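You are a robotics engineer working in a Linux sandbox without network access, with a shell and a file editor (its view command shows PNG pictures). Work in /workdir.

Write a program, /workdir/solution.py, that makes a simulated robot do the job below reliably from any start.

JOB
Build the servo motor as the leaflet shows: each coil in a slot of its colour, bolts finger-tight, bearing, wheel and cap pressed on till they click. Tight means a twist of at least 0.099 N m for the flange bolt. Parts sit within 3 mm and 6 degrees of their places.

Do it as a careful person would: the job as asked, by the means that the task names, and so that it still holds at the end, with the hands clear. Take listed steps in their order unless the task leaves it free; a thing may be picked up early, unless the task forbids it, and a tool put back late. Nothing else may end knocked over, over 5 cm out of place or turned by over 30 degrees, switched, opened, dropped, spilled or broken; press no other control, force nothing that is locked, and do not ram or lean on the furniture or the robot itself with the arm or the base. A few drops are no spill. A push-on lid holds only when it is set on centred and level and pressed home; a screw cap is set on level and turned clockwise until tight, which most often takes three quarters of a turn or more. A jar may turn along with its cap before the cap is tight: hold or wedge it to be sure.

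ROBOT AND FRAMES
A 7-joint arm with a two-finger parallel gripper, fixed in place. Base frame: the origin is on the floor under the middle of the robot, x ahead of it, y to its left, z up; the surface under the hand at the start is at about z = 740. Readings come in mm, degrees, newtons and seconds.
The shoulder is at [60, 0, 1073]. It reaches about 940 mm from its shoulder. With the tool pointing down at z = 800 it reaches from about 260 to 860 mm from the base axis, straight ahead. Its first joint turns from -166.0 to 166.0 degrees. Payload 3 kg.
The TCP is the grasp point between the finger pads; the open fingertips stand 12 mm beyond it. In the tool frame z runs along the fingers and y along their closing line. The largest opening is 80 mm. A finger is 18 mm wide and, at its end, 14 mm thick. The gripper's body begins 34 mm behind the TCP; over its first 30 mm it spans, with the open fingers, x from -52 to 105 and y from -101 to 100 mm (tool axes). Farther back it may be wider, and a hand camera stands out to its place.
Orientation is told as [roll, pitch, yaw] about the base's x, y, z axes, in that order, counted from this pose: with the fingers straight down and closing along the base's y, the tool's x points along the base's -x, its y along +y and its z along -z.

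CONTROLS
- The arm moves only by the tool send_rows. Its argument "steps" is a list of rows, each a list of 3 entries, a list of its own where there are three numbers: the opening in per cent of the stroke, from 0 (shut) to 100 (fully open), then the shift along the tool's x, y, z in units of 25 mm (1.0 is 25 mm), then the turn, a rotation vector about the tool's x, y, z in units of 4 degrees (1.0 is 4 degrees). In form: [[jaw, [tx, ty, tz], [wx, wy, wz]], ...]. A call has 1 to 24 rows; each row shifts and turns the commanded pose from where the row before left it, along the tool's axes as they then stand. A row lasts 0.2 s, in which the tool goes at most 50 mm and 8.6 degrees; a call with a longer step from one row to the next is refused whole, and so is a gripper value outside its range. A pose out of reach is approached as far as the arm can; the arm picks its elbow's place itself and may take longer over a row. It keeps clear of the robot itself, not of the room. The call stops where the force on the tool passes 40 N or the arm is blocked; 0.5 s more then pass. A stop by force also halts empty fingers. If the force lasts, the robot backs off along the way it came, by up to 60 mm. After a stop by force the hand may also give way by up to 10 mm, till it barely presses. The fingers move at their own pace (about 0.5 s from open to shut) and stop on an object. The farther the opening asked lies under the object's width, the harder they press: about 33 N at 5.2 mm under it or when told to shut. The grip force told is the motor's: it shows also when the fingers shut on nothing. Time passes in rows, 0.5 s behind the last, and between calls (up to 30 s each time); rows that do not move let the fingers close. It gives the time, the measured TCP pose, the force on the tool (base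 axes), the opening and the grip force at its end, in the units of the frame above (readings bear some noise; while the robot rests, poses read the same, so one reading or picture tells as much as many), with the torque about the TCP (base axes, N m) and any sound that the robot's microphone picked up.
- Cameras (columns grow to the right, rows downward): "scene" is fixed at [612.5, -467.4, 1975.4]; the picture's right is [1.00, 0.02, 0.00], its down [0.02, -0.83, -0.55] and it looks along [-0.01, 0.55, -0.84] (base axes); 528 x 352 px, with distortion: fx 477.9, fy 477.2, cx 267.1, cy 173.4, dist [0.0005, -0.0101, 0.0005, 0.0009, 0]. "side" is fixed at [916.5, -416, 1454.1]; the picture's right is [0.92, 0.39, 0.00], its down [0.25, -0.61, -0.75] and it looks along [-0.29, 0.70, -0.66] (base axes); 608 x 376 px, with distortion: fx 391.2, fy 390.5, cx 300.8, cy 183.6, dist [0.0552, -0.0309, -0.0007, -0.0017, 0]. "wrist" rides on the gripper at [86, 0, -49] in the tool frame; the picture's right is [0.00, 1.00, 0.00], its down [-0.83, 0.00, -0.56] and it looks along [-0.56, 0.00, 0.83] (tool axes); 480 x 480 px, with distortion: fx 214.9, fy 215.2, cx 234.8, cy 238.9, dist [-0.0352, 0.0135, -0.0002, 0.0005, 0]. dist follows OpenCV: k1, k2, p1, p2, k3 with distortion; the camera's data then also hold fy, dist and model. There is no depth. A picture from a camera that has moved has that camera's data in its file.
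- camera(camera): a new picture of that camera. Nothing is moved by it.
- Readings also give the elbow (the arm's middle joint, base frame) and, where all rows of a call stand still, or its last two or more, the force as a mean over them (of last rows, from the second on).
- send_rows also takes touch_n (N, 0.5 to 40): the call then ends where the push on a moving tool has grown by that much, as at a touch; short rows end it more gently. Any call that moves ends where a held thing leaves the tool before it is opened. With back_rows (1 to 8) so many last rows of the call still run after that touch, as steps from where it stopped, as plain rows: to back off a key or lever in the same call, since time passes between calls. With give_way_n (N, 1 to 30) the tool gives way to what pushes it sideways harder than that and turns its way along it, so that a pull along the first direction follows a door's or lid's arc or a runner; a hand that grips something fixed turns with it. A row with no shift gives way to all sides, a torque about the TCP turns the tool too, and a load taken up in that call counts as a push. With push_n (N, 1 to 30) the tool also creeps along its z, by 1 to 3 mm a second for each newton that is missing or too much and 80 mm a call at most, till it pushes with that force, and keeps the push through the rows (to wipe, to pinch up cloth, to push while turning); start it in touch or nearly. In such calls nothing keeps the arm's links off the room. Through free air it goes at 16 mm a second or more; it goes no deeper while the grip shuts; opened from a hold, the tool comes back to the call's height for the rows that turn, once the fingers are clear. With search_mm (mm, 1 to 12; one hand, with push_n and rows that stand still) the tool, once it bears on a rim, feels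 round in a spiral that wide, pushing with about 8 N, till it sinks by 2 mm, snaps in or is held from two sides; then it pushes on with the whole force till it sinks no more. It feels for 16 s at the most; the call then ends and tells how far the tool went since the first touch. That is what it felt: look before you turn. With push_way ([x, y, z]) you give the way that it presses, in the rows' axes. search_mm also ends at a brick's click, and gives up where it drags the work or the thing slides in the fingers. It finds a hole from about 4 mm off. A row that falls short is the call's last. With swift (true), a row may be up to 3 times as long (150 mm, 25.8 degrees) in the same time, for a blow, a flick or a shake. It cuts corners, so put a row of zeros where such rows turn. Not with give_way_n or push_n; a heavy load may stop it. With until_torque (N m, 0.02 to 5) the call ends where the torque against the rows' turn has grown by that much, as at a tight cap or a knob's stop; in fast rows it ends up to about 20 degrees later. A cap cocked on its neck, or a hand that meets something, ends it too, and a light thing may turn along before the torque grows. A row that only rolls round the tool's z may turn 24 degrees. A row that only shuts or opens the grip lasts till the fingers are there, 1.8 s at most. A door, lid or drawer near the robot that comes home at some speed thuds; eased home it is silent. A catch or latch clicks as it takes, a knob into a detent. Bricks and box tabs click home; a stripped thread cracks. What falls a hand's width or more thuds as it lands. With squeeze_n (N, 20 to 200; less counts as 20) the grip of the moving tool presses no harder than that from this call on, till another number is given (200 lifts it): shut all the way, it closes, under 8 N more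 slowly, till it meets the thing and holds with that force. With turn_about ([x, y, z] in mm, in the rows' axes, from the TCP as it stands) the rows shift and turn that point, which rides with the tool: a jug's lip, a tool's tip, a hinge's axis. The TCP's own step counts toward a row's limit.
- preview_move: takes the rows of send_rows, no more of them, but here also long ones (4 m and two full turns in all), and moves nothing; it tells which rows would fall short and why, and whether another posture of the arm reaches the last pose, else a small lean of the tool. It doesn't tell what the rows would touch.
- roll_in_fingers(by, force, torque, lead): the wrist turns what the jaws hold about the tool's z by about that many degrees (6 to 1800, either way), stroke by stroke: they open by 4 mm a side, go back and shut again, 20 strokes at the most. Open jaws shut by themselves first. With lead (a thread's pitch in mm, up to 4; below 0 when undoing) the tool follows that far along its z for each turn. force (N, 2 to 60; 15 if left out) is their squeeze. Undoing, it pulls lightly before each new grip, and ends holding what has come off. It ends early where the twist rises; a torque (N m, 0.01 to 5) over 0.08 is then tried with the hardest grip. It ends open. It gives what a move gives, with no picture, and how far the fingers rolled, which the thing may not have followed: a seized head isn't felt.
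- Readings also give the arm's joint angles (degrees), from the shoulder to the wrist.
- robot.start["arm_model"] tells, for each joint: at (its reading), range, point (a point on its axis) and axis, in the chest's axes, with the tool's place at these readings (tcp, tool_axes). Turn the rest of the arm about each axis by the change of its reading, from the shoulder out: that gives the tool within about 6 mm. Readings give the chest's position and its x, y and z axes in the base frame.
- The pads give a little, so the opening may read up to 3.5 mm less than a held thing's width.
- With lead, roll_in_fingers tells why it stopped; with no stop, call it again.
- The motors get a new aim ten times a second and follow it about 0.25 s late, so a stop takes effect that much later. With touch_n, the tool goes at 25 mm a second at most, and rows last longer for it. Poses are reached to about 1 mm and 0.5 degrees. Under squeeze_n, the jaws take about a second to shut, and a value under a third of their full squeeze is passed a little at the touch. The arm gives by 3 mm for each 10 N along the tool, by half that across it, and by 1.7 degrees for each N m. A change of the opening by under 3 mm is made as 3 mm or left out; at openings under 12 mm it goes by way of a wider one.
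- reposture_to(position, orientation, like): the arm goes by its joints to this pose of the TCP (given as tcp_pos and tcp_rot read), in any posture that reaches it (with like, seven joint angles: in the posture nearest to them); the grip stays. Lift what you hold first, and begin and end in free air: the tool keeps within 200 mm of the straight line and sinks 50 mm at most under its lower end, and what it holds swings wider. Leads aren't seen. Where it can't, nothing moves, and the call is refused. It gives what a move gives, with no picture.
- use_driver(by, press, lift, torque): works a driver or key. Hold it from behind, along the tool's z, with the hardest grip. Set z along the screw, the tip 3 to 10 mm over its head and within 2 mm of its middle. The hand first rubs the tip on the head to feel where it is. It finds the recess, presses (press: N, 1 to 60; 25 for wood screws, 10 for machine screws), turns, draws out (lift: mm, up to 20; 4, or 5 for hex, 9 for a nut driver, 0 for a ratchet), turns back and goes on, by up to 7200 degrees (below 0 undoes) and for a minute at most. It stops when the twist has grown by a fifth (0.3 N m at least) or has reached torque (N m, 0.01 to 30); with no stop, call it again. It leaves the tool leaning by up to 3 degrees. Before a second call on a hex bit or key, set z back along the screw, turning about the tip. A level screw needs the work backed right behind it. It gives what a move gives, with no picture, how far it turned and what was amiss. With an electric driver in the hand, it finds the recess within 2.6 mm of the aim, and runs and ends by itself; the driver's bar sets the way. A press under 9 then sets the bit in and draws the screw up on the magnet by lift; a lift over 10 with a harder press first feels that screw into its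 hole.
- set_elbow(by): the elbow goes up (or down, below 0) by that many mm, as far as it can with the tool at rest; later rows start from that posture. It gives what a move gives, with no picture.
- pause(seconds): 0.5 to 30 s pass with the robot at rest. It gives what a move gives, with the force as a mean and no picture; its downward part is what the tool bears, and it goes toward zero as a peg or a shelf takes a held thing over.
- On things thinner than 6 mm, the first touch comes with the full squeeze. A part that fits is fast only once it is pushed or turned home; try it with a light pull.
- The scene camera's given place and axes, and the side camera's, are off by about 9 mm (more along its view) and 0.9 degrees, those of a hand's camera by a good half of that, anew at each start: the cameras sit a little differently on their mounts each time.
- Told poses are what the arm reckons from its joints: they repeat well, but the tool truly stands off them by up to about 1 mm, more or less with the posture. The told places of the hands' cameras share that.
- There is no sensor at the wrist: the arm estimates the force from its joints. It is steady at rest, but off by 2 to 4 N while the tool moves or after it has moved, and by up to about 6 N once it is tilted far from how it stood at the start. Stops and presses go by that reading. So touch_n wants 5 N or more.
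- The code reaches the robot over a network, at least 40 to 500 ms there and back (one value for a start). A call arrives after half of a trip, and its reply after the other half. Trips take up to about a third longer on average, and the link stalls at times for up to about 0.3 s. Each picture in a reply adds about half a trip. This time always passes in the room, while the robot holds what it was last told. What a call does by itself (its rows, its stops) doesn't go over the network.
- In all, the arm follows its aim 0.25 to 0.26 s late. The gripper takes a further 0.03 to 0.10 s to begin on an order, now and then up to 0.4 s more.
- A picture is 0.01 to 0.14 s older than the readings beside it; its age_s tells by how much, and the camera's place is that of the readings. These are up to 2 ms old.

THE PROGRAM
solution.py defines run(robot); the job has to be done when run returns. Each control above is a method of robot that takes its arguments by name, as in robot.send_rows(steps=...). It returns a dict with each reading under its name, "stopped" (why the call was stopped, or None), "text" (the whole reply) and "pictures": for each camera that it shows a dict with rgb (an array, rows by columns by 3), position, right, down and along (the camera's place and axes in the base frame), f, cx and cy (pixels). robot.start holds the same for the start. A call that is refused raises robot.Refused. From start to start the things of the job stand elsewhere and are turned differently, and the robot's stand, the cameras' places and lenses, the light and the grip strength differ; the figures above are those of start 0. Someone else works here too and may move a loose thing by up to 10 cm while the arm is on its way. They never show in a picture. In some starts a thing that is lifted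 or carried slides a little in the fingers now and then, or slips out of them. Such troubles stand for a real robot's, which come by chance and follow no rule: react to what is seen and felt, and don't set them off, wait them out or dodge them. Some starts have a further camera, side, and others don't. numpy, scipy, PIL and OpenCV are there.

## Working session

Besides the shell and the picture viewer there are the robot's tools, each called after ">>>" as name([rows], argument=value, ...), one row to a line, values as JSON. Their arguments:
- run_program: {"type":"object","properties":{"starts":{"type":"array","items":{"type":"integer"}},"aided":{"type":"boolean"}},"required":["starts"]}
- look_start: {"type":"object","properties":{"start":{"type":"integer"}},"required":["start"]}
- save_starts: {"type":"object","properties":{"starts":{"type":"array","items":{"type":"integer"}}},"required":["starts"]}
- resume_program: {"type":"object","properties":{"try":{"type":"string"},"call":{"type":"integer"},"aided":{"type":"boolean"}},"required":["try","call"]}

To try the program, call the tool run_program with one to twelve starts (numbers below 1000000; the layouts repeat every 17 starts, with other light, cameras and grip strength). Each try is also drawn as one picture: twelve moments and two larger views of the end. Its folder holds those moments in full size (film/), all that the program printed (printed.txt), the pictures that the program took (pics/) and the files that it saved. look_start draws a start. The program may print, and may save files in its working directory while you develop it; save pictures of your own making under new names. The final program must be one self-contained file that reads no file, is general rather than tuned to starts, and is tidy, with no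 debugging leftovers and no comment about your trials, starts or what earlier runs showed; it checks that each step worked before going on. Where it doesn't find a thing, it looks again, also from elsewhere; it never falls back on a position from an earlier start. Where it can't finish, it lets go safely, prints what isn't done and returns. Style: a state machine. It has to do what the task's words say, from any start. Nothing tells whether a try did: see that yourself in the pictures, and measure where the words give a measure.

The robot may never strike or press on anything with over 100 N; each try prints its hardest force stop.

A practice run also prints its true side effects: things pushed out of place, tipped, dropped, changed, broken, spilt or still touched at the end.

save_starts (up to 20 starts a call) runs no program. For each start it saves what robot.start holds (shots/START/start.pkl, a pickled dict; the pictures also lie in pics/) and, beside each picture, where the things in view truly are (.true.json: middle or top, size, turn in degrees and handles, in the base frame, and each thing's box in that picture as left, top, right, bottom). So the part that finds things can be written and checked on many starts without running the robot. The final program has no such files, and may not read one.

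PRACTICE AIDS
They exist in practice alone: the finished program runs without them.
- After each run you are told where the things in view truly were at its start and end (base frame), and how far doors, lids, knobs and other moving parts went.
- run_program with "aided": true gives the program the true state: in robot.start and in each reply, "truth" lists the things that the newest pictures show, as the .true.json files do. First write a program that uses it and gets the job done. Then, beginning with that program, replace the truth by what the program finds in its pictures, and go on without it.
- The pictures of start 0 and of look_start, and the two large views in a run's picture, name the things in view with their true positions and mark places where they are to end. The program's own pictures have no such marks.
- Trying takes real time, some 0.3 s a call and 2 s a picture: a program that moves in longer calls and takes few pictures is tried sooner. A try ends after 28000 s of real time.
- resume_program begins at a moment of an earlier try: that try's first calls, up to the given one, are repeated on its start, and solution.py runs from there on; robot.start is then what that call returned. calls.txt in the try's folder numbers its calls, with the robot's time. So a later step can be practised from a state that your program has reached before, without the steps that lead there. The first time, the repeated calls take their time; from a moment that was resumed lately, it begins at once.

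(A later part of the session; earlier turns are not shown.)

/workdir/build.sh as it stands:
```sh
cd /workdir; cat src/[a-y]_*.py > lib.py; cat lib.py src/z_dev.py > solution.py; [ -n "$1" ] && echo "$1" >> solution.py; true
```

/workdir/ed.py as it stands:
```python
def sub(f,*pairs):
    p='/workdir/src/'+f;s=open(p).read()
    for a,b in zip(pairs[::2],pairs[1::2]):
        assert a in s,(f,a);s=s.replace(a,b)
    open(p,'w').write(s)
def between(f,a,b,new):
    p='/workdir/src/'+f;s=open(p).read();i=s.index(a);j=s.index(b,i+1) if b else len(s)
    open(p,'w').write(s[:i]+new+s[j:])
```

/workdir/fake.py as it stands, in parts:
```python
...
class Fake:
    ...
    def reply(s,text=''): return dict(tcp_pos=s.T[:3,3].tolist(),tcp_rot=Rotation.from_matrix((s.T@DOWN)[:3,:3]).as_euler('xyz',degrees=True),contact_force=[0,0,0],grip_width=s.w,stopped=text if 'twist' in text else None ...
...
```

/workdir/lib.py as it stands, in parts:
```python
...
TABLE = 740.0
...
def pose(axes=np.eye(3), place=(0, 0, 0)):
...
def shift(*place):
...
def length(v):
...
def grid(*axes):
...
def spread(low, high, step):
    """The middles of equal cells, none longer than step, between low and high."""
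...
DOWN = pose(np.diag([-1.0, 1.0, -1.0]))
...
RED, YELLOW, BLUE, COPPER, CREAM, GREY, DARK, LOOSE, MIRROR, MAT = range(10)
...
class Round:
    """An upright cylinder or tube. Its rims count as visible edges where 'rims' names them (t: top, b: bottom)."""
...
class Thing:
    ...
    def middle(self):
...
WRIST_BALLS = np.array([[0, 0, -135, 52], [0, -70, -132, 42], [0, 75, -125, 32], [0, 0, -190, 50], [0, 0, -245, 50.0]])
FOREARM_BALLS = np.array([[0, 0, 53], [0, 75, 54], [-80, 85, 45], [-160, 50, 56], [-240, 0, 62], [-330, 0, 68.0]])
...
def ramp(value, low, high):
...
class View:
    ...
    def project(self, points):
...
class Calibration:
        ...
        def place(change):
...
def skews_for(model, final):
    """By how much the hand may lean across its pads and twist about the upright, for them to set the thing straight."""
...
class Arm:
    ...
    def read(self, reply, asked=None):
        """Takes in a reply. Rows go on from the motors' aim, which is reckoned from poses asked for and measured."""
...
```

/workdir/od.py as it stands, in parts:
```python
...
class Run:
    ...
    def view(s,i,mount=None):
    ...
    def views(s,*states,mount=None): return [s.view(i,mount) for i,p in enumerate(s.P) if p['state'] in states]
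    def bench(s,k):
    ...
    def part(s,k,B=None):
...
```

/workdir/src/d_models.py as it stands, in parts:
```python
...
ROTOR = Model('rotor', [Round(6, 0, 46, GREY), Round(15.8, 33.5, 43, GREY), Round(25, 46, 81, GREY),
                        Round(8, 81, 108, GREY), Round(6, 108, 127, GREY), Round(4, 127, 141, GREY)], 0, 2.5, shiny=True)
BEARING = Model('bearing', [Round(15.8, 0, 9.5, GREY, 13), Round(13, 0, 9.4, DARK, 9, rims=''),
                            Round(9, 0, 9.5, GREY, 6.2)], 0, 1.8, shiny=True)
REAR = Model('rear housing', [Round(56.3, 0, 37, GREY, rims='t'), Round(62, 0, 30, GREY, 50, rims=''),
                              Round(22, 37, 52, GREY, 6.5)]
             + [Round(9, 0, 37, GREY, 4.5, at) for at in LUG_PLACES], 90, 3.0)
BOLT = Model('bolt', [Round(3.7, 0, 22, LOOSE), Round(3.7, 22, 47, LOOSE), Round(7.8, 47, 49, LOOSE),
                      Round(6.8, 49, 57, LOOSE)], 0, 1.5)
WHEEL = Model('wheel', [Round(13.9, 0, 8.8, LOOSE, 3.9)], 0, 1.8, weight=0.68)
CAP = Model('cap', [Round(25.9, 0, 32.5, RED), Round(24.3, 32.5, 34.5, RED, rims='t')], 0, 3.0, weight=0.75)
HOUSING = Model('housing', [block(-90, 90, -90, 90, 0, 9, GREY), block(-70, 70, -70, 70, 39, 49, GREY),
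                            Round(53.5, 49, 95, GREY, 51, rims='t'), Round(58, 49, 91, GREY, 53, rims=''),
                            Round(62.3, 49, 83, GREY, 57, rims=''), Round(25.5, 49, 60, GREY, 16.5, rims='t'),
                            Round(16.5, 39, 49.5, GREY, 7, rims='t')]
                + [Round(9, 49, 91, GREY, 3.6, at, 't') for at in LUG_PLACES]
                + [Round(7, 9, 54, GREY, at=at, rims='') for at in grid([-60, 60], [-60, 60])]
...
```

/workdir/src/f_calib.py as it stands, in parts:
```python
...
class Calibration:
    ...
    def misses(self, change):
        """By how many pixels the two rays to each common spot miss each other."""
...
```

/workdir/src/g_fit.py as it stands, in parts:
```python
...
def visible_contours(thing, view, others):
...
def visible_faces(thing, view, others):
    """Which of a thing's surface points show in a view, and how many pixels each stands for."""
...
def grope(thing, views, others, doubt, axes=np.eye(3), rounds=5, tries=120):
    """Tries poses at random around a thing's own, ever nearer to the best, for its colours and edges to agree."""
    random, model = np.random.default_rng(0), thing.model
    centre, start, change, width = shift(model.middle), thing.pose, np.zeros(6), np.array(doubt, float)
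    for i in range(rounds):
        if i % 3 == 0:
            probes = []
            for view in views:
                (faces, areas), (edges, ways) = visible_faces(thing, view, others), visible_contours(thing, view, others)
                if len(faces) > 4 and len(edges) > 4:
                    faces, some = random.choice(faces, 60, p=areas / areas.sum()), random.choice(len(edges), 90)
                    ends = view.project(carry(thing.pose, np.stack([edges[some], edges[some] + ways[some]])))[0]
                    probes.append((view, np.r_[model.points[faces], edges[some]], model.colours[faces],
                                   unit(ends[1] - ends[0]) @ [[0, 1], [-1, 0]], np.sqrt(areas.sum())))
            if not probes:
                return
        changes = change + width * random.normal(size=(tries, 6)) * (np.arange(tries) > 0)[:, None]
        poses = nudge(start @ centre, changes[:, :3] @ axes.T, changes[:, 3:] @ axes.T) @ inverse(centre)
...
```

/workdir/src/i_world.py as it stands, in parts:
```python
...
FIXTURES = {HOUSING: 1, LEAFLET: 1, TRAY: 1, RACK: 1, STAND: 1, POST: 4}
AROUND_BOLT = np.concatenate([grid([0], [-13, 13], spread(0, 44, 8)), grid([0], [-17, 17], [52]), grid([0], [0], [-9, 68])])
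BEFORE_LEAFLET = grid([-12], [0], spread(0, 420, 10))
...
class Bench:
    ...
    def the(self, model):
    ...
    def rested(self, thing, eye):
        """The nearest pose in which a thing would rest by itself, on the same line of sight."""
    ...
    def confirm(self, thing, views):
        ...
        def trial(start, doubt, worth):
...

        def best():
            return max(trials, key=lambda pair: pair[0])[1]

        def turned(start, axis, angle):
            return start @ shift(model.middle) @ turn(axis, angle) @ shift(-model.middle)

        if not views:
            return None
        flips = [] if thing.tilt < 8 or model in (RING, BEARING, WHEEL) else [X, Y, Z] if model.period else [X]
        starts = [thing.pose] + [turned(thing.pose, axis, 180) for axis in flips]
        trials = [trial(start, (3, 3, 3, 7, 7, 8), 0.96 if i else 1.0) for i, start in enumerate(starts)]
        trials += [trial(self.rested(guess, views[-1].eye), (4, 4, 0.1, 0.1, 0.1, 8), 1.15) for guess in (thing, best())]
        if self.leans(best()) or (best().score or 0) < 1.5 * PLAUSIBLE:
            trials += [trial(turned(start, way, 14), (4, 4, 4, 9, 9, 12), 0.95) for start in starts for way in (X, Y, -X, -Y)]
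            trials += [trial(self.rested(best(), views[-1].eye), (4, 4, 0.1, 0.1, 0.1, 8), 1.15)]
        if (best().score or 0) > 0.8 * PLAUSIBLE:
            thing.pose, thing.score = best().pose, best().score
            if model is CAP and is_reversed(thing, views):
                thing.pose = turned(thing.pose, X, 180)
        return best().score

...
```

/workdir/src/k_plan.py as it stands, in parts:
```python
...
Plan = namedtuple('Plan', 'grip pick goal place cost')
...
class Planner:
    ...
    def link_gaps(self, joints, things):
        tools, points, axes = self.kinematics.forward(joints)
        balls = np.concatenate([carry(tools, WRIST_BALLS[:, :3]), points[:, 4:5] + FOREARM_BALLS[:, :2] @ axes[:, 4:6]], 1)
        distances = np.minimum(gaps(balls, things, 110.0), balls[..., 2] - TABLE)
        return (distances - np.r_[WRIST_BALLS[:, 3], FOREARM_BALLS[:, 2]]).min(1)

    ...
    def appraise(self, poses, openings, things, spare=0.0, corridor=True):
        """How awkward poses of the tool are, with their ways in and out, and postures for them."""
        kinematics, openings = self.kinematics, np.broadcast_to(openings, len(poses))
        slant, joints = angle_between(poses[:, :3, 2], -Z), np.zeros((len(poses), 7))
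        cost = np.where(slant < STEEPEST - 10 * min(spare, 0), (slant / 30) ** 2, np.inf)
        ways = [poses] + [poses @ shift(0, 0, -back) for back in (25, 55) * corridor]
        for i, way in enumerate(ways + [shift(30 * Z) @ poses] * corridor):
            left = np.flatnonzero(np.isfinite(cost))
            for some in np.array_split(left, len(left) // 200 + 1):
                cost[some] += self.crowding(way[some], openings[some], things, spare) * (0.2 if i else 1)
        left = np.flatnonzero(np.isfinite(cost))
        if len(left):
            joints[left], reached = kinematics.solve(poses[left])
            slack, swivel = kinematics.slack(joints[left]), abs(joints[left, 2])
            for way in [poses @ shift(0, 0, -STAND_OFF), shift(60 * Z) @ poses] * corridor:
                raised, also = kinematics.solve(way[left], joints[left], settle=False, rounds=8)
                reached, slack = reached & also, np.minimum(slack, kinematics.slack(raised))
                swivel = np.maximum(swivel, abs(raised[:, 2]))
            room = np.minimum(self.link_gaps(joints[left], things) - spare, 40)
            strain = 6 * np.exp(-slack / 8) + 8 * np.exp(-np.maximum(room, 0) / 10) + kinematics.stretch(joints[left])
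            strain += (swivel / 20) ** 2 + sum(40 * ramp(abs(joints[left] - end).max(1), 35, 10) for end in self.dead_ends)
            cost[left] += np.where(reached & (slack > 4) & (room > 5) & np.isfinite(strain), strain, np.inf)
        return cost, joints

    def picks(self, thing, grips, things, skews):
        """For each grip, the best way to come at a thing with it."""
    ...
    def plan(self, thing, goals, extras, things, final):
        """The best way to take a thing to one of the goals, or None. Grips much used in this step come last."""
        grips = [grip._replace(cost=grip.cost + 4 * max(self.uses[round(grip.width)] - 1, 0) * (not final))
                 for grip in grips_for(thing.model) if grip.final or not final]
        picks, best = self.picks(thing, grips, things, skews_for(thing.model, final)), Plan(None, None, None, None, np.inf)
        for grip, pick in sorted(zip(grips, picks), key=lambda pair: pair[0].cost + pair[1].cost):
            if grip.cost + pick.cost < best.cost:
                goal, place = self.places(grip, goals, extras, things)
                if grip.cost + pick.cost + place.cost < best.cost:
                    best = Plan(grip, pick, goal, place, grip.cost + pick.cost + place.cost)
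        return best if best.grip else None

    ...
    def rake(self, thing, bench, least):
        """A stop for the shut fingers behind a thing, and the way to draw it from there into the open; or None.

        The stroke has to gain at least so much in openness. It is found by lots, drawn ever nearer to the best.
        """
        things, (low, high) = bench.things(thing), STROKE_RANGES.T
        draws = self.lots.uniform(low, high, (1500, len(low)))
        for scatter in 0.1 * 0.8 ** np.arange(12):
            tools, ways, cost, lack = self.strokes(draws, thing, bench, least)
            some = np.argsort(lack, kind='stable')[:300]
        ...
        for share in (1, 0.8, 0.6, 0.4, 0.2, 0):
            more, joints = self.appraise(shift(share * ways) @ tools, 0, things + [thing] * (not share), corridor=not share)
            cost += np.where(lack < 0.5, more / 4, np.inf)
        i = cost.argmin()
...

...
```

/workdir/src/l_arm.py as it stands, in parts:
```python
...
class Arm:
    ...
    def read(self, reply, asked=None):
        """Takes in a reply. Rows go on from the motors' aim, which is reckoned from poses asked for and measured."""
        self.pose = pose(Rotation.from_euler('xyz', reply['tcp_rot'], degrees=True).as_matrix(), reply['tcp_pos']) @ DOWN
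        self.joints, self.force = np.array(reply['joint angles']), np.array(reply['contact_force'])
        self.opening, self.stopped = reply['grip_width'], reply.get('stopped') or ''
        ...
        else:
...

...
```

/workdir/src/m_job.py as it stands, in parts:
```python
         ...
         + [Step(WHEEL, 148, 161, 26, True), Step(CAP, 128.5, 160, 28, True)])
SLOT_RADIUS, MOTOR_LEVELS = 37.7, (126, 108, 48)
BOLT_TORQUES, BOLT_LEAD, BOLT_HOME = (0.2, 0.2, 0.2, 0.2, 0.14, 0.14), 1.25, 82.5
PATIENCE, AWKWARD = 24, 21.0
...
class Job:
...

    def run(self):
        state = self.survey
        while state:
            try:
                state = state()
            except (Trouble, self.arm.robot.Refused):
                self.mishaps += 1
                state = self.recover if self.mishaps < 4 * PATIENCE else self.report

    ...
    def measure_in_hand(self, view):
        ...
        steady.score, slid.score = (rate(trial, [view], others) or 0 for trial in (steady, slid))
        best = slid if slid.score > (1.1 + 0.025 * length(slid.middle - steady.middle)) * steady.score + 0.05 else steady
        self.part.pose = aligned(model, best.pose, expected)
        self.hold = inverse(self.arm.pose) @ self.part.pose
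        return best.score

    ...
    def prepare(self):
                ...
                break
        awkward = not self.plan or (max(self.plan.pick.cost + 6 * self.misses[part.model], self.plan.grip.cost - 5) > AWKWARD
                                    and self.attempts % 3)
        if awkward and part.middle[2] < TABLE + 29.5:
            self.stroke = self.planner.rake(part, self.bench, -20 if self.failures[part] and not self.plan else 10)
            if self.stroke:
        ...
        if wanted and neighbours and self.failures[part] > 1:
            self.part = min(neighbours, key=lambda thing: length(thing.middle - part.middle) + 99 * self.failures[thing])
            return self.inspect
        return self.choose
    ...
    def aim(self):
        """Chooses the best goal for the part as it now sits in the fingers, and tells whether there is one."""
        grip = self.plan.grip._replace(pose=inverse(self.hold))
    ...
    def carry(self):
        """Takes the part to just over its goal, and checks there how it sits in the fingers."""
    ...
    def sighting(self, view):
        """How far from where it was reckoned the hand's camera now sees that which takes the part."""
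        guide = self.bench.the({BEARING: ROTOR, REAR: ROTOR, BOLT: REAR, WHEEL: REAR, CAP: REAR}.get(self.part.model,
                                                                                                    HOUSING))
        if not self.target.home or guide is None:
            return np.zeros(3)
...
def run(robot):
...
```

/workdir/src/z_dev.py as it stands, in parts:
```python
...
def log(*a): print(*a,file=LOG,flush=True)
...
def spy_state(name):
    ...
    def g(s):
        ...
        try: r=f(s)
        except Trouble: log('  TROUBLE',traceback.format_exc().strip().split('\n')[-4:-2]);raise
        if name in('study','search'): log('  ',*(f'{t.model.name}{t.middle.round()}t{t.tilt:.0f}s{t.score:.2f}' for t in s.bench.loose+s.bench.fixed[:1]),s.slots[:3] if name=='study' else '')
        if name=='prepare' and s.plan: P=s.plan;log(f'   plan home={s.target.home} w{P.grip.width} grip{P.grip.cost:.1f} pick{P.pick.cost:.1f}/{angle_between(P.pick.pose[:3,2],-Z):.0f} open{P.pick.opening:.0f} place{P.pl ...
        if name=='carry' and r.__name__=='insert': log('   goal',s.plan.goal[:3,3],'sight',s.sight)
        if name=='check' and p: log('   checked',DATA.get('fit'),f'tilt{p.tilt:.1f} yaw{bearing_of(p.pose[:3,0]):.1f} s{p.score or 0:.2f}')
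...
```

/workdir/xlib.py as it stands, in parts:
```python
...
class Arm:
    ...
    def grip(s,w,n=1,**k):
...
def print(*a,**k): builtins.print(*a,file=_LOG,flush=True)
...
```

View /workdir/v/a.png

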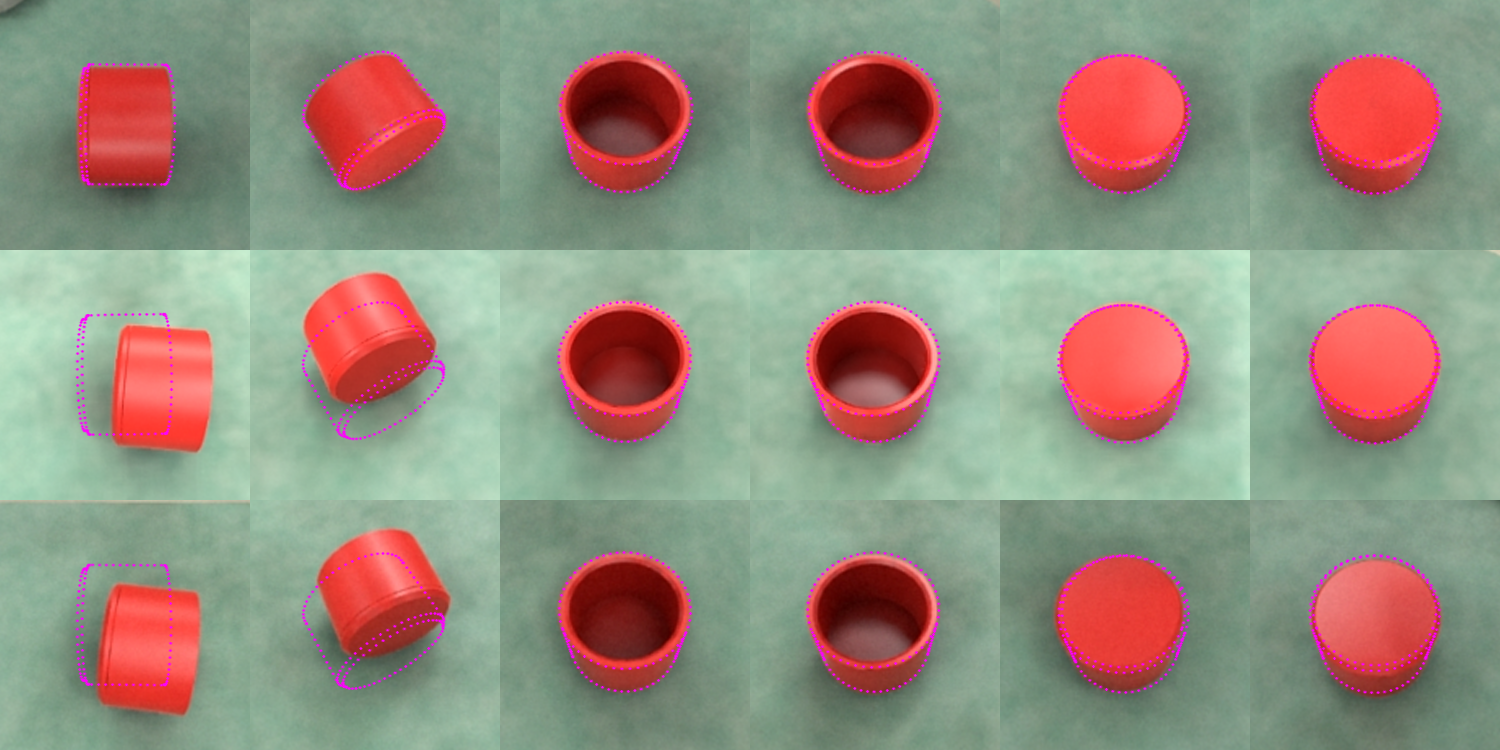

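```bash
cd /workdir; sh build.sh; awk 'length>120{print FILENAME": "FNR": "length}' src/[a-y]_*.py; cat > unused.py <<'E'
import ast,re,collections
s=open('lib.py').read();t=ast.parse(s)
names=collections.Counter()
for n in ast.walk(t):
    if isinstance(n,ast.Name) and isinstance(n.ctx,ast.Load): names[n.id]+=1
    if isinstance(n,ast.Attribute) and isinstance(n.ctx,ast.Load): names[n.attr]+=1
d=set()
for n in ast.walk(t):
    if isinstance(n,(ast.FunctionDef,ast.ClassDef)): d.add(n.name)
    if isinstance(n,ast.Name) and isinstance(n.ctx,ast.Store): d.add(n.id)
    if isinstance(n,ast.Attribute) and isinstance(n.ctx,ast.Store): d.add(n.attr)
    if isinstance(n,ast.alias): d.add(n.name.split('.')[-1])
print('unused',[x for x in d if not names[x]])
for f in ast.walk(t):
    if isinstance(f,ast.FunctionDef):
        L={n.id for n in ast.walk(f) if isinstance(n,ast.Name) and isinstance(n.ctx,ast.Load)}
        S={n.id for n in ast.walk(f) if isinstance(n,ast.Name) and isinstance(n.ctx,ast.Store)}|{a.arg for a in f.args.args}
        if S-L-{'_','self'}: print(f.name,S-L-{'_','self'})
E
python3 unused.py; cat src/b_kin.py src/f_calib.py; sed -n 1,124p src/c_solids.py
```

```text
src/d_models.py: 19: 121
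src/f_calib.py: 72: 121
src/g_fit.py: 35: 121
src/i_world.py: 26: 124
src/i_world.py: 200: 121
src/i_world.py: 202: 126
src/k_plan.py: 34: 123
src/k_plan.py: 69: 123
src/k_plan.py: 115: 123
src/k_plan.py: 177: 124
src/l_arm.py: 14: 121
src/m_job.py: 169: 121
src/m_job.py: 313: 125
src/m_job.py: 327: 121
src/m_job.py: 395: 121
unused ['__init__', '_', 'numpy']
outline {'eye', 'step'}


# --------------------------------------------------------------------------------------------------------- kinematics

class Kinematics:
    """The arm's joints, for whole stacks of postures at once."""

    def __init__(self, start):
        model = start['arm_model']
        chest = pose(np.transpose(start['chest axes']), start['chest position'])
        self.zero = np.array(model['at'])
        self.low, self.high = np.transpose(model['range'])
        self.points = carry(chest, np.array(model['point']))
        self.axes = unit(np.array(model['axis'])) @ chest[:3, :3].T
        self.tool = chest @ pose(np.transpose(model['tool_axes']), model['tcp'])
        self.shoulder = self.points[0]

    def forward(self, q):
        """The tool's poses, and a point on each joint's axis with its direction."""
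        turns = rotation((q - self.zero)[..., None] * self.axes)
        links = pose(turns, self.points - (turns @ self.points[..., None])[..., 0])
        for i in range(1, 7):
            links[:, i] = links[:, i - 1] @ links[:, i]
        axes = links[..., :3, :3]
        points = (axes @ self.points[..., None])[..., 0] + links[..., :3, 3]
        return links[:, 6] @ self.tool, points, (axes @ self.axes[..., None])[..., 0]

    def slack(self, q):
        """How far each posture is from the nearest end of a joint's range."""
        return np.minimum(q - self.low, self.high - q).min(-1)

    def stretch(self, q):
        """A cost for postures in which the elbow is nearly straight."""
        return np.where(q[:, 3] > 45, 4 * np.exp((45 - q[:, 3]) / 10), np.inf)

    def guess(self, goals):
        """Elbow-up postures that face the goals."""
        out = goals[:, :3, 3] - 150 * goals[:, :3, 2] - self.shoulder
        q = np.tile([0.0, 20, 0, 100, 0, 60, 0], (len(goals), 1))
        q[:, 0] = bearing_of(out)
        middle = (self.low[6] + self.high[6]) / 2
        yaw = np.degrees(np.arctan2(-goals[:, 0, 1] - goals[:, 1, 0], goals[:, 1, 1] - goals[:, 0, 0]))
        q[:, 6] = middle + wrap(q[:, 0] - yaw - middle)
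        return np.clip(q, self.low + 5, self.high - 5)

    def solve(self, goals, q=None, settle=True, rounds=40):
        """Postures for the goals, and whether they reach them. Settling keeps the elbow up and the joints in range."""
        q = self.guess(goals) if q is None else np.array(np.broadcast_to(q, (len(goals), 7)), float)
        for i in range(rounds + 1):
            tool, points, axes = self.forward(q)
            move, spin = difference(tool, goals)
            error = np.concatenate([np.degrees(move / 300), spin], 1)
            reached = length(error) < 0.3
            if i == rounds or (reached.all() and not settle):
                return q, reached
            jacobian = np.concatenate([np.cross(axes, tool[:, None, :3, 3] - points) / 300, axes], 2).swapaxes(1, 2)
            pull = np.zeros_like(q)
            if settle and i < rounds - 8:
                pull = np.maximum(self.low + 20 - q, 0) - np.maximum(q - self.high + 20, 0)
                pull[:, 2] -= 0.4 * q[:, 2]
            error -= (jacobian @ pull[..., None])[..., 0]
            gram = jacobian @ jacobian.swapaxes(1, 2) + 5e-4 * np.eye(6)
            step = pull + (jacobian.swapaxes(1, 2) @ np.linalg.solve(gram, error[..., None]))[..., 0]
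            step *= np.minimum(1, 20 / np.maximum(abs(step).max(1, keepdims=True), 1e-9))
            q = np.clip(q + step, self.low + 1, self.high - 1)


def landmark_pairs(views):
    """Spots that two views have in common: rows of both views' numbers and both rays, in camera axes."""
    finder = cv2.SIFT_create(nfeatures=1200, contrastThreshold=0.012, enable_precise_upscale=True)
    spots, rows = [], []
    for view in views:
        keys, codes = finder.detectAndCompute(cv2.cvtColor(view.rgb, cv2.COLOR_RGB2GRAY), view.clear)
        spots.append((np.array([(*key.pt, 1) for key in keys]) @ inverse(view.lens).T, codes))
    for i, (rays, codes) in enumerate(spots):
        for j, (other_rays, other_codes) in enumerate(spots[:i]):
            if length(views[i].eye - views[j].eye) < 450 and min(len(rays), len(other_rays)) > 1:
                rows += [(i, j, *rays[best.queryIdx], *other_rays[best.trainIdx])
                         for best, second in cv2.BFMatcher().knnMatch(codes, other_codes, k=2)
                         if best.distance < 0.72 * second.distance]
    return np.array(rows)


class Calibration:
    """Finds how the camera truly sits on the hand, and mounts the views accordingly."""

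    def __init__(self, views):
        self.views, self.pairs, self.change = views, landmark_pairs(views), np.zeros(9)
        self.tools = np.array([view.tool for view in views])
        for limit, scale in ((12, 2.0), (3, 0.5), (1.5, 0.3)):
            self.solve(limit, scale, lambda change: [])

    @staticmethod
    def mount_for(change):
        return nudge(CAMERA_MOUNT, change[:3], change[3:6])

    @property
    def mount(self):
        return self.mount_for(self.change)

    def misses(self, change):
        """By how many pixels the two rays to each common spot miss each other."""
        one, two = (self.tools @ self.mount_for(change))[self.pairs[:, :2].T.astype(int)]
        a, b = (one[:, :3, :3] @ self.pairs[:, 2:5, None])[..., 0], (two[:, :3, :3] @ self.pairs[:, 5:, None])[..., 0]
        base = two[:, :3, 3] - one[:, :3, 3]
        slope_a = (np.cross(base, b)[:, None] @ one[:, :3, :2])[:, 0]
        slope_b = (np.cross(base, a)[:, None] @ two[:, :3, :2])[:, 0]
        return self.views[0].lens[0, 0] * (np.cross(base, b) * a).sum(1) / np.hypot(length(slope_a), length(slope_b))

    def solve(self, limit, scale, more):
        good, firmness = abs(self.misses(self.change)) < limit, np.array([0.2] * 3 + [0.5] * 3 + [0.01] * 3)
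        self.change = least_squares(lambda change: np.r_[self.misses(change)[good], more(change), firmness * change],
                                    self.change, loss='soft_l1', f_scale=scale).x
        for view in self.views:
            view.mount(self.mount)

    def anchor(self, thing, views, others):
        """Hones the mount, and with it the place of a thing that stands on the bench, on that thing's edges."""
        standing = shift(*thing.pose[:2, 3], TABLE) @ turn(Z, bearing_of(thing.pose[:3, 0]))

        def place(change):
            return standing @ shift(*change[6:8], 0) @ turn(Z, change[8])

        def offsets(change):
            out = []
            for view, points, pixels, across, weights in marks:
                seen = carry(inverse(view.tool @ self.mount_for(change)) @ place(change), points) @ view.lens.T
                out.append(weights * ((seen[:, :2] / seen[:, 2:] - pixels) * across).sum(1))
            return np.concatenate(out)

        for window in (1.5, 1.3, 1, 1):
            marks = []
            for view in views:
                points, ways = visible_contours(thing, view, others)
                there = carry(thing.pose, points)
                across, found, contrast, extent = nearest_edges(view, there, ways @ thing.pose[:3, :3].T, window)
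                marks.append((view, points, view.project(there)[0] + found[:, None] * across, across, contrast * extent))
            self.solve(1.5, 0.3, offsets)
            thing.pose = place(self.change)


# ------------------------------------------------------------------------------------------------------------- solids

RED, YELLOW, BLUE, COPPER, CREAM, GREY, DARK, LOOSE, MIRROR, MAT = range(10)
COLOUR_NAMES = {RED: 'red', YELLOW: 'yellow', BLUE: 'blue'}


def crossing(start, speed, low, high):
    """When straight flights enter and leave the space between two levels."""
    speed = np.where(abs(speed) < 1e-9, 1e-9, speed)
    a, b = (low - start) / speed, (high - start) / speed
    return np.minimum(a, b), np.maximum(a, b)


class Round:
    """An upright cylinder or tube. Its rims count as visible edges where 'rims' names them (t: top, b: bottom)."""

    def __init__(self, outer, bottom, top, colour, inner=0.0, at=(0, 0), rims='tb'):
        self.outer, self.inner, self.bottom, self.top = outer, inner, bottom, top
        self.colour, self.at, self.rims = colour, np.array([at[0], at[1], 0.0]), rims

    def distance(self, p):
        radius = np.hypot(p[..., 0] - self.at[0], p[..., 1] - self.at[1])
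        side = np.maximum(radius - self.outer, self.inner - radius) if self.inner else radius - self.outer
        return np.maximum(side, np.maximum(self.bottom - p[..., 2], p[..., 2] - self.top))

    def cast(self, eye, rays):
        start = eye - self.at
        a = rays[:, 0] ** 2 + rays[:, 1] ** 2 + 1e-12
        middle = -(rays[:, :2] @ start[:2]) / a
        miss = start[:2] @ start[:2] - a * middle ** 2
        half, bore = (np.sqrt(np.maximum(r * r - miss, 0) / a) for r in (self.outer, self.inner))
        enter, leave = crossing(start[2], rays[:, 2], self.bottom, self.top)
        enter, leave = np.maximum(enter, middle - half), np.minimum(leave, middle + half)
        enter = np.where(abs(enter - middle) < bore, middle + bore, enter)
        return np.where((enter < leave) & (leave > 0), enter, np.inf)

    def circle(self, radius, level, step):
        out = heading(spread(0, 360, min(30, np.degrees(step / radius))))
        return self.at + radius * out + level * Z, out

    def edges(self, step):
        for level, way in [(self.top, 1)] * ('t' in self.rims) + [(self.bottom, -1)] * ('b' in self.rims):
            for radius, side in [(self.outer, 1)] + [(self.inner, -1)] * (self.inner > 0):
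                points, out = self.circle(radius, level, step)
                yield points, np.cross(Z, out), side * out + way * Z

    def outline(self, eye, step):
        to_eye = (eye - self.at) * [1, 1, 0]
        if self.rims and length(to_eye) > self.outer:
            levels = spread(self.bottom, self.top, step)[:, None] * Z
            for side in (-1, 1):
                out = heading(bearing_of(to_eye) + side * np.degrees(np.arccos(self.outer / length(to_eye))))
                yield self.at + self.outer * out + levels, Z + 0 * levels, out + 0 * levels

    def faces(self, step):
        for level in spread(self.bottom, self.top, step):
            yield self.circle(self.outer, level, step)
        for radius in spread(self.inner, self.outer, step):
            for level, way in ((self.top, Z), (self.bottom, -Z)):
                points, _ = self.circle(radius, level, step)
                yield points, way + 0 * points


class Prism:
    """An upright convex prism, its corners given anticlockwise."""

    def __init__(self, corners, bottom, top, colour, rims='tb'):
        self.corners = np.c_[np.array(corners, float), np.zeros(len(corners))]
        self.sides = np.roll(self.corners, -1, 0) - self.corners
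        self.normals = unit(np.cross(self.sides, Z))
        self.offsets = (self.normals * self.corners).sum(1)
        self.bottom, self.top, self.colour, self.rims = bottom, top, colour, rims

    def distance(self, p):
        out = np.maximum(self.bottom - p[..., 2], p[..., 2] - self.top)
        for normal, offset in zip(self.normals, self.offsets):
            out = np.maximum(out, p[..., 0] * normal[0] + p[..., 1] * normal[1] - offset)
        return out

    def cast(self, eye, rays):
        enter, leave = crossing(eye[2], rays[:, 2], self.bottom, self.top)
        a, b = crossing(self.normals @ eye, rays @ self.normals.T, -1e6, self.offsets)
        enter, leave = np.maximum(enter, a.max(1)), np.minimum(leave, b.min(1))
        return np.where((enter < leave) & (leave > 0), enter, np.inf)

    def along(self, i, step):
        return self.corners[i] + spread(0, 1, step / length(self.sides[i]))[:, None] * self.sides[i]

    def edges(self, step):
        levels = spread(self.bottom, self.top, step)[:, None] * Z
        for i in range(len(self.corners) if self.rims else 0):
            points = self.along(i, step)
            for level, way in [(self.top, 1)] * ('t' in self.rims) + [(self.bottom, -1)] * ('b' in self.rims):
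                yield points + level * Z, unit(self.sides[i]) + 0 * points, self.normals[i] + way * Z + 0 * points
            yield self.corners[i] + levels, Z + 0 * levels, self.normals[i] + self.normals[i - 1] + 0 * levels

    def outline(self, eye, step):
        return ()

    def faces(self, step):
        for i, normal in enumerate(self.normals):
            points = (self.along(i, step) + spread(self.bottom, self.top, step)[:, None, None] * Z).reshape(-1, 3)
            yield points, normal + 0 * points
        low, high = self.corners.min(0), self.corners.max(0)
        cells = grid(spread(low[0], high[0], step), spread(low[1], high[1], step), [0])
        cells = cells[(cells @ self.normals.T < self.offsets).all(1)]
        yield cells + self.top * Z, Z + 0 * cells
        yield cells + self.bottom * Z, -Z + 0 * cells


def block(x0, x1, y0, y1, bottom, top, colour, rims='tb'):
    return Prism([(x0, y0), (x1, y0), (x1, y1), (x0, y1)], bottom, top, colour, rims)


def wedge(x0, x1, half0, half1, bottom, top, colour, rims='tb'):
    return Prism([(x0, -half0), (x1, -half1), (x1, half1), (x0, half0)], bottom, top, colour, rims)


def joined(groups):
    return [np.concatenate(column) for column in zip(*groups)]
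```

```bash
cd /workdir; cat > q.py <<'E'
from ed import *
sub('d_models.py','''                        Round(8, 81, 108, GREY), Round(6, 108, 127, GREY), Round(4, 127, 141, GREY)], 0, 2.5, shiny=True)''',
'''                        Round(8, 81, 108, GREY), Round(6, 108, 127, GREY), Round(4, 127, 141, GREY)],
              0, 2.5, shiny=True)''')
sub('f_calib.py','''                marks.append((view, points, view.project(there)[0] + found[:, None] * across, across, contrast * extent))''',
'''                pixels = view.project(there)[0] + found[:, None] * across
                marks.append((view, points, pixels, across, contrast * extent))''')
sub('g_fit.py','''                (faces, areas), (edges, ways) = visible_faces(thing, view, others), visible_contours(thing, view, others)
''','''                faces, areas = visible_faces(thing, view, others)
                edges, ways = visible_contours(thing, view, others)
''')
sub('i_world.py','''AROUND_BOLT = np.concatenate([grid([0], [-13, 13], spread(0, 44, 8)), grid([0], [-17, 17], [52]), grid([0], [0], [-9, 68])])''',
'''AROUND_BOLT = np.r_[grid([0], [-13, 13], spread(0, 44, 8)), grid([0], [-17, 17], [52]), grid([0], [0], [-9, 68])]''')
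sub('i_world.py','''        trials += [trial(self.rested(guess, views[-1].eye), (4, 4, 0.1, 0.1, 0.1, 8), 1.15) for guess in (thing, best())]
''','''        trials += [at_rest(thing), at_rest(best())]
''')
sub('i_world.py','''            trials += [trial(turned(start, way, 14), (4, 4, 4, 9, 9, 12), 0.95) for start in starts for way in (X, Y, -X, -Y)]
            trials += [trial(self.rested(best(), views[-1].eye), (4, 4, 0.1, 0.1, 0.1, 8), 1.15)]
''','''            trials += [trial(turned(start, axis, 14), (4, 4, 4, 9, 9, 12), 0.95)
                       for start in starts for axis in (X, Y, -X, -Y)]
            trials += [at_rest(best())]
''')
sub('i_world.py','''        def best():
''','''        def at_rest(guess):
            return trial(self.rested(guess, views[-1].eye), (4, 4, 0.1, 0.1, 0.1, 8), 1.15)

        def best():
''')
sub('k_plan.py','''        balls = np.concatenate([carry(tools, WRIST_BALLS[:, :3]), points[:, 4:5] + FOREARM_BALLS[:, :2] @ axes[:, 4:6]], 1)
''','''        forearm = points[:, 4:5] + FOREARM_BALLS[:, :2] @ axes[:, 4:6]
        balls = np.concatenate([carry(tools, WRIST_BALLS[:, :3]), forearm], 1)
''')
sub('k_plan.py','''            strain += (swivel / 20) ** 2 + sum(40 * ramp(abs(joints[left] - end).max(1), 35, 10) for end in self.dead_ends)
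''','''            strain += (swivel / 20) ** 2
            strain += sum(40 * ramp(abs(joints[left] - end).max(1), 35, 10) for end in self.dead_ends)
''')
sub('k_plan.py','''        picks, best = self.picks(thing, grips, things, skews_for(thing.model, final)), Plan(None, None, None, None, np.inf)
''','''        picks = self.picks(thing, grips, things, skews_for(thing.model, final))
        best = Plan(None, None, None, None, np.inf)
''')
sub('k_plan.py','''            more, joints = self.appraise(shift(share * ways) @ tools, 0, things + [thing] * (not share), corridor=not share)
''','''            first = share == 0
            more, joints = self.appraise(shift(share * ways) @ tools, 0, things + [thing] * first, corridor=first)
''')
sub('l_arm.py','''        self.pose = pose(Rotation.from_euler('xyz', reply['tcp_rot'], degrees=True).as_matrix(), reply['tcp_pos']) @ DOWN
''','''        axes = Rotation.from_euler('xyz', reply['tcp_rot'], degrees=True).as_matrix()
        self.pose = pose(axes, reply['tcp_pos']) @ DOWN
''')
sub('m_job.py','''        best = slid if slid.score > (1.1 + 0.025 * length(slid.middle - steady.middle)) * steady.score + 0.05 else steady
''','''        odds = 1.1 + 0.025 * length(slid.middle - steady.middle)
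        best = slid if slid.score > odds * steady.score + 0.05 else steady
''')
sub('m_job.py','''        awkward = not self.plan or (max(self.plan.pick.cost + 6 * self.misses[part.model], self.plan.grip.cost - 5) > AWKWARD
                                    and self.attempts % 3)
        if awkward and part.middle[2] < TABLE + 29.5:
''','''        effort = self.plan and max(self.plan.pick.cost + 6 * self.misses[part.model], self.plan.grip.cost - 5)
        if (not self.plan or (effort > AWKWARD and self.attempts % 3)) and part.middle[2] < TABLE + 29.5:
''')
sub('m_job.py','''            self.part = min(neighbours, key=lambda thing: length(thing.middle - part.middle) + 99 * self.failures[thing])
''','''            self.part = min(neighbours, key=lambda it: length(it.middle - part.middle) + 99 * self.failures[it])
''')
sub('m_job.py','''        guide = self.bench.the({BEARING: ROTOR, REAR: ROTOR, BOLT: REAR, WHEEL: REAR, CAP: REAR}.get(self.part.model,
                                                                                                    HOUSING))
''','''        guide = self.bench.the(GUIDES.get(self.part.model, HOUSING))
''')
sub('m_job.py','''SLOT_RADIUS, MOTOR_LEVELS''','''GUIDES = {BEARING: ROTOR, REAR: ROTOR, BOLT: REAR, WHEEL: REAR, CAP: REAR}
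"""What a part is lined up with, where that is not the housing."""
SLOT_RADIUS, MOTOR_LEVELS''')
sub('m_job.py','''            except (Trouble, self.arm.robot.Refused):
''','''            except (Trouble, self.arm.robot.Refused, ValueError, IndexError):
''')
sub('m_job.py','''    def run(self):
''','''    def run(self):
        """Goes from state to state. After a failed move, or pictures that nothing can be made of, it recovers."""
''')
sub('z_dev.py','''        except Trouble: log('  TROUBLE',traceback.format_exc().strip().split('\\n')[-4:-2]);raise
''','''        except Trouble: log('  TROUBLE',traceback.format_exc().strip().split('\\n')[-4:-2]);raise
        except (ValueError,IndexError): log('  BUG',traceback.format_exc());print('BUG',traceback.format_exc()[-300:]);raise
''')
E
python3 q.py; sh build.sh; awk 'length>120{print FILENAME": "FNR": "length}' src/[a-y]_*.py; python3 unused.py; timeout 560 python3 fake.py 7 | tail -3; tail -2 /tmp/fk/log.txt
```

```text
src/m_job.py: 398: 121
unused ['__init__', '_', 'numpy']
outline {'eye', 'step'}
The motor is built.
   #482 t687 send4  [ 458.7  460.2 1025. ] F [0 0 0] w 58.0 
END t 686.5000000000125 mem 465 cpu 70.417207536
```

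```bash
cd /workdir; sed -n 398p src/m_job.py; cat > q.py <<'E'
from ed import *
sub('m_job.py','''        """Chooses the best goal for the part as it now sits in the fingers, and tells whether there is one."""''','''        """Chooses the best goal for the part as it now sits in the fingers, and tells whether there is one."""''')
E
sed -n 396,400p src/m_job.py
```

```text
        return shift((height + (self.target.entry - goal[2, 3] if self.target.entry else 12)) * Z) @ self.plan.place.pose
        """The tool's pose that holds the part so much higher than where it is to be lowered from."""
        goal = self.plan.goal
        return shift((height + (self.target.entry - goal[2, 3] if self.target.entry else 12)) * Z) @ self.plan.place.pose

    def carry(self):
```

```bash
cd /workdir; cat > q.py <<'E'
from ed import *
sub('m_job.py','''        goal = self.plan.goal
        return shift((height + (self.target.entry - goal[2, 3] if self.target.entry else 12)) * Z) @ self.plan.place.pose
''','''        rise = self.target.entry - self.plan.goal[2, 3] if self.target.entry else 12
        return shift((height + rise) * Z) @ self.plan.place.pose
''')
E
python3 q.py; sh build.sh; awk 'length>120' lib.py; python3 -c "import lib"
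```

```text
(no output)
```

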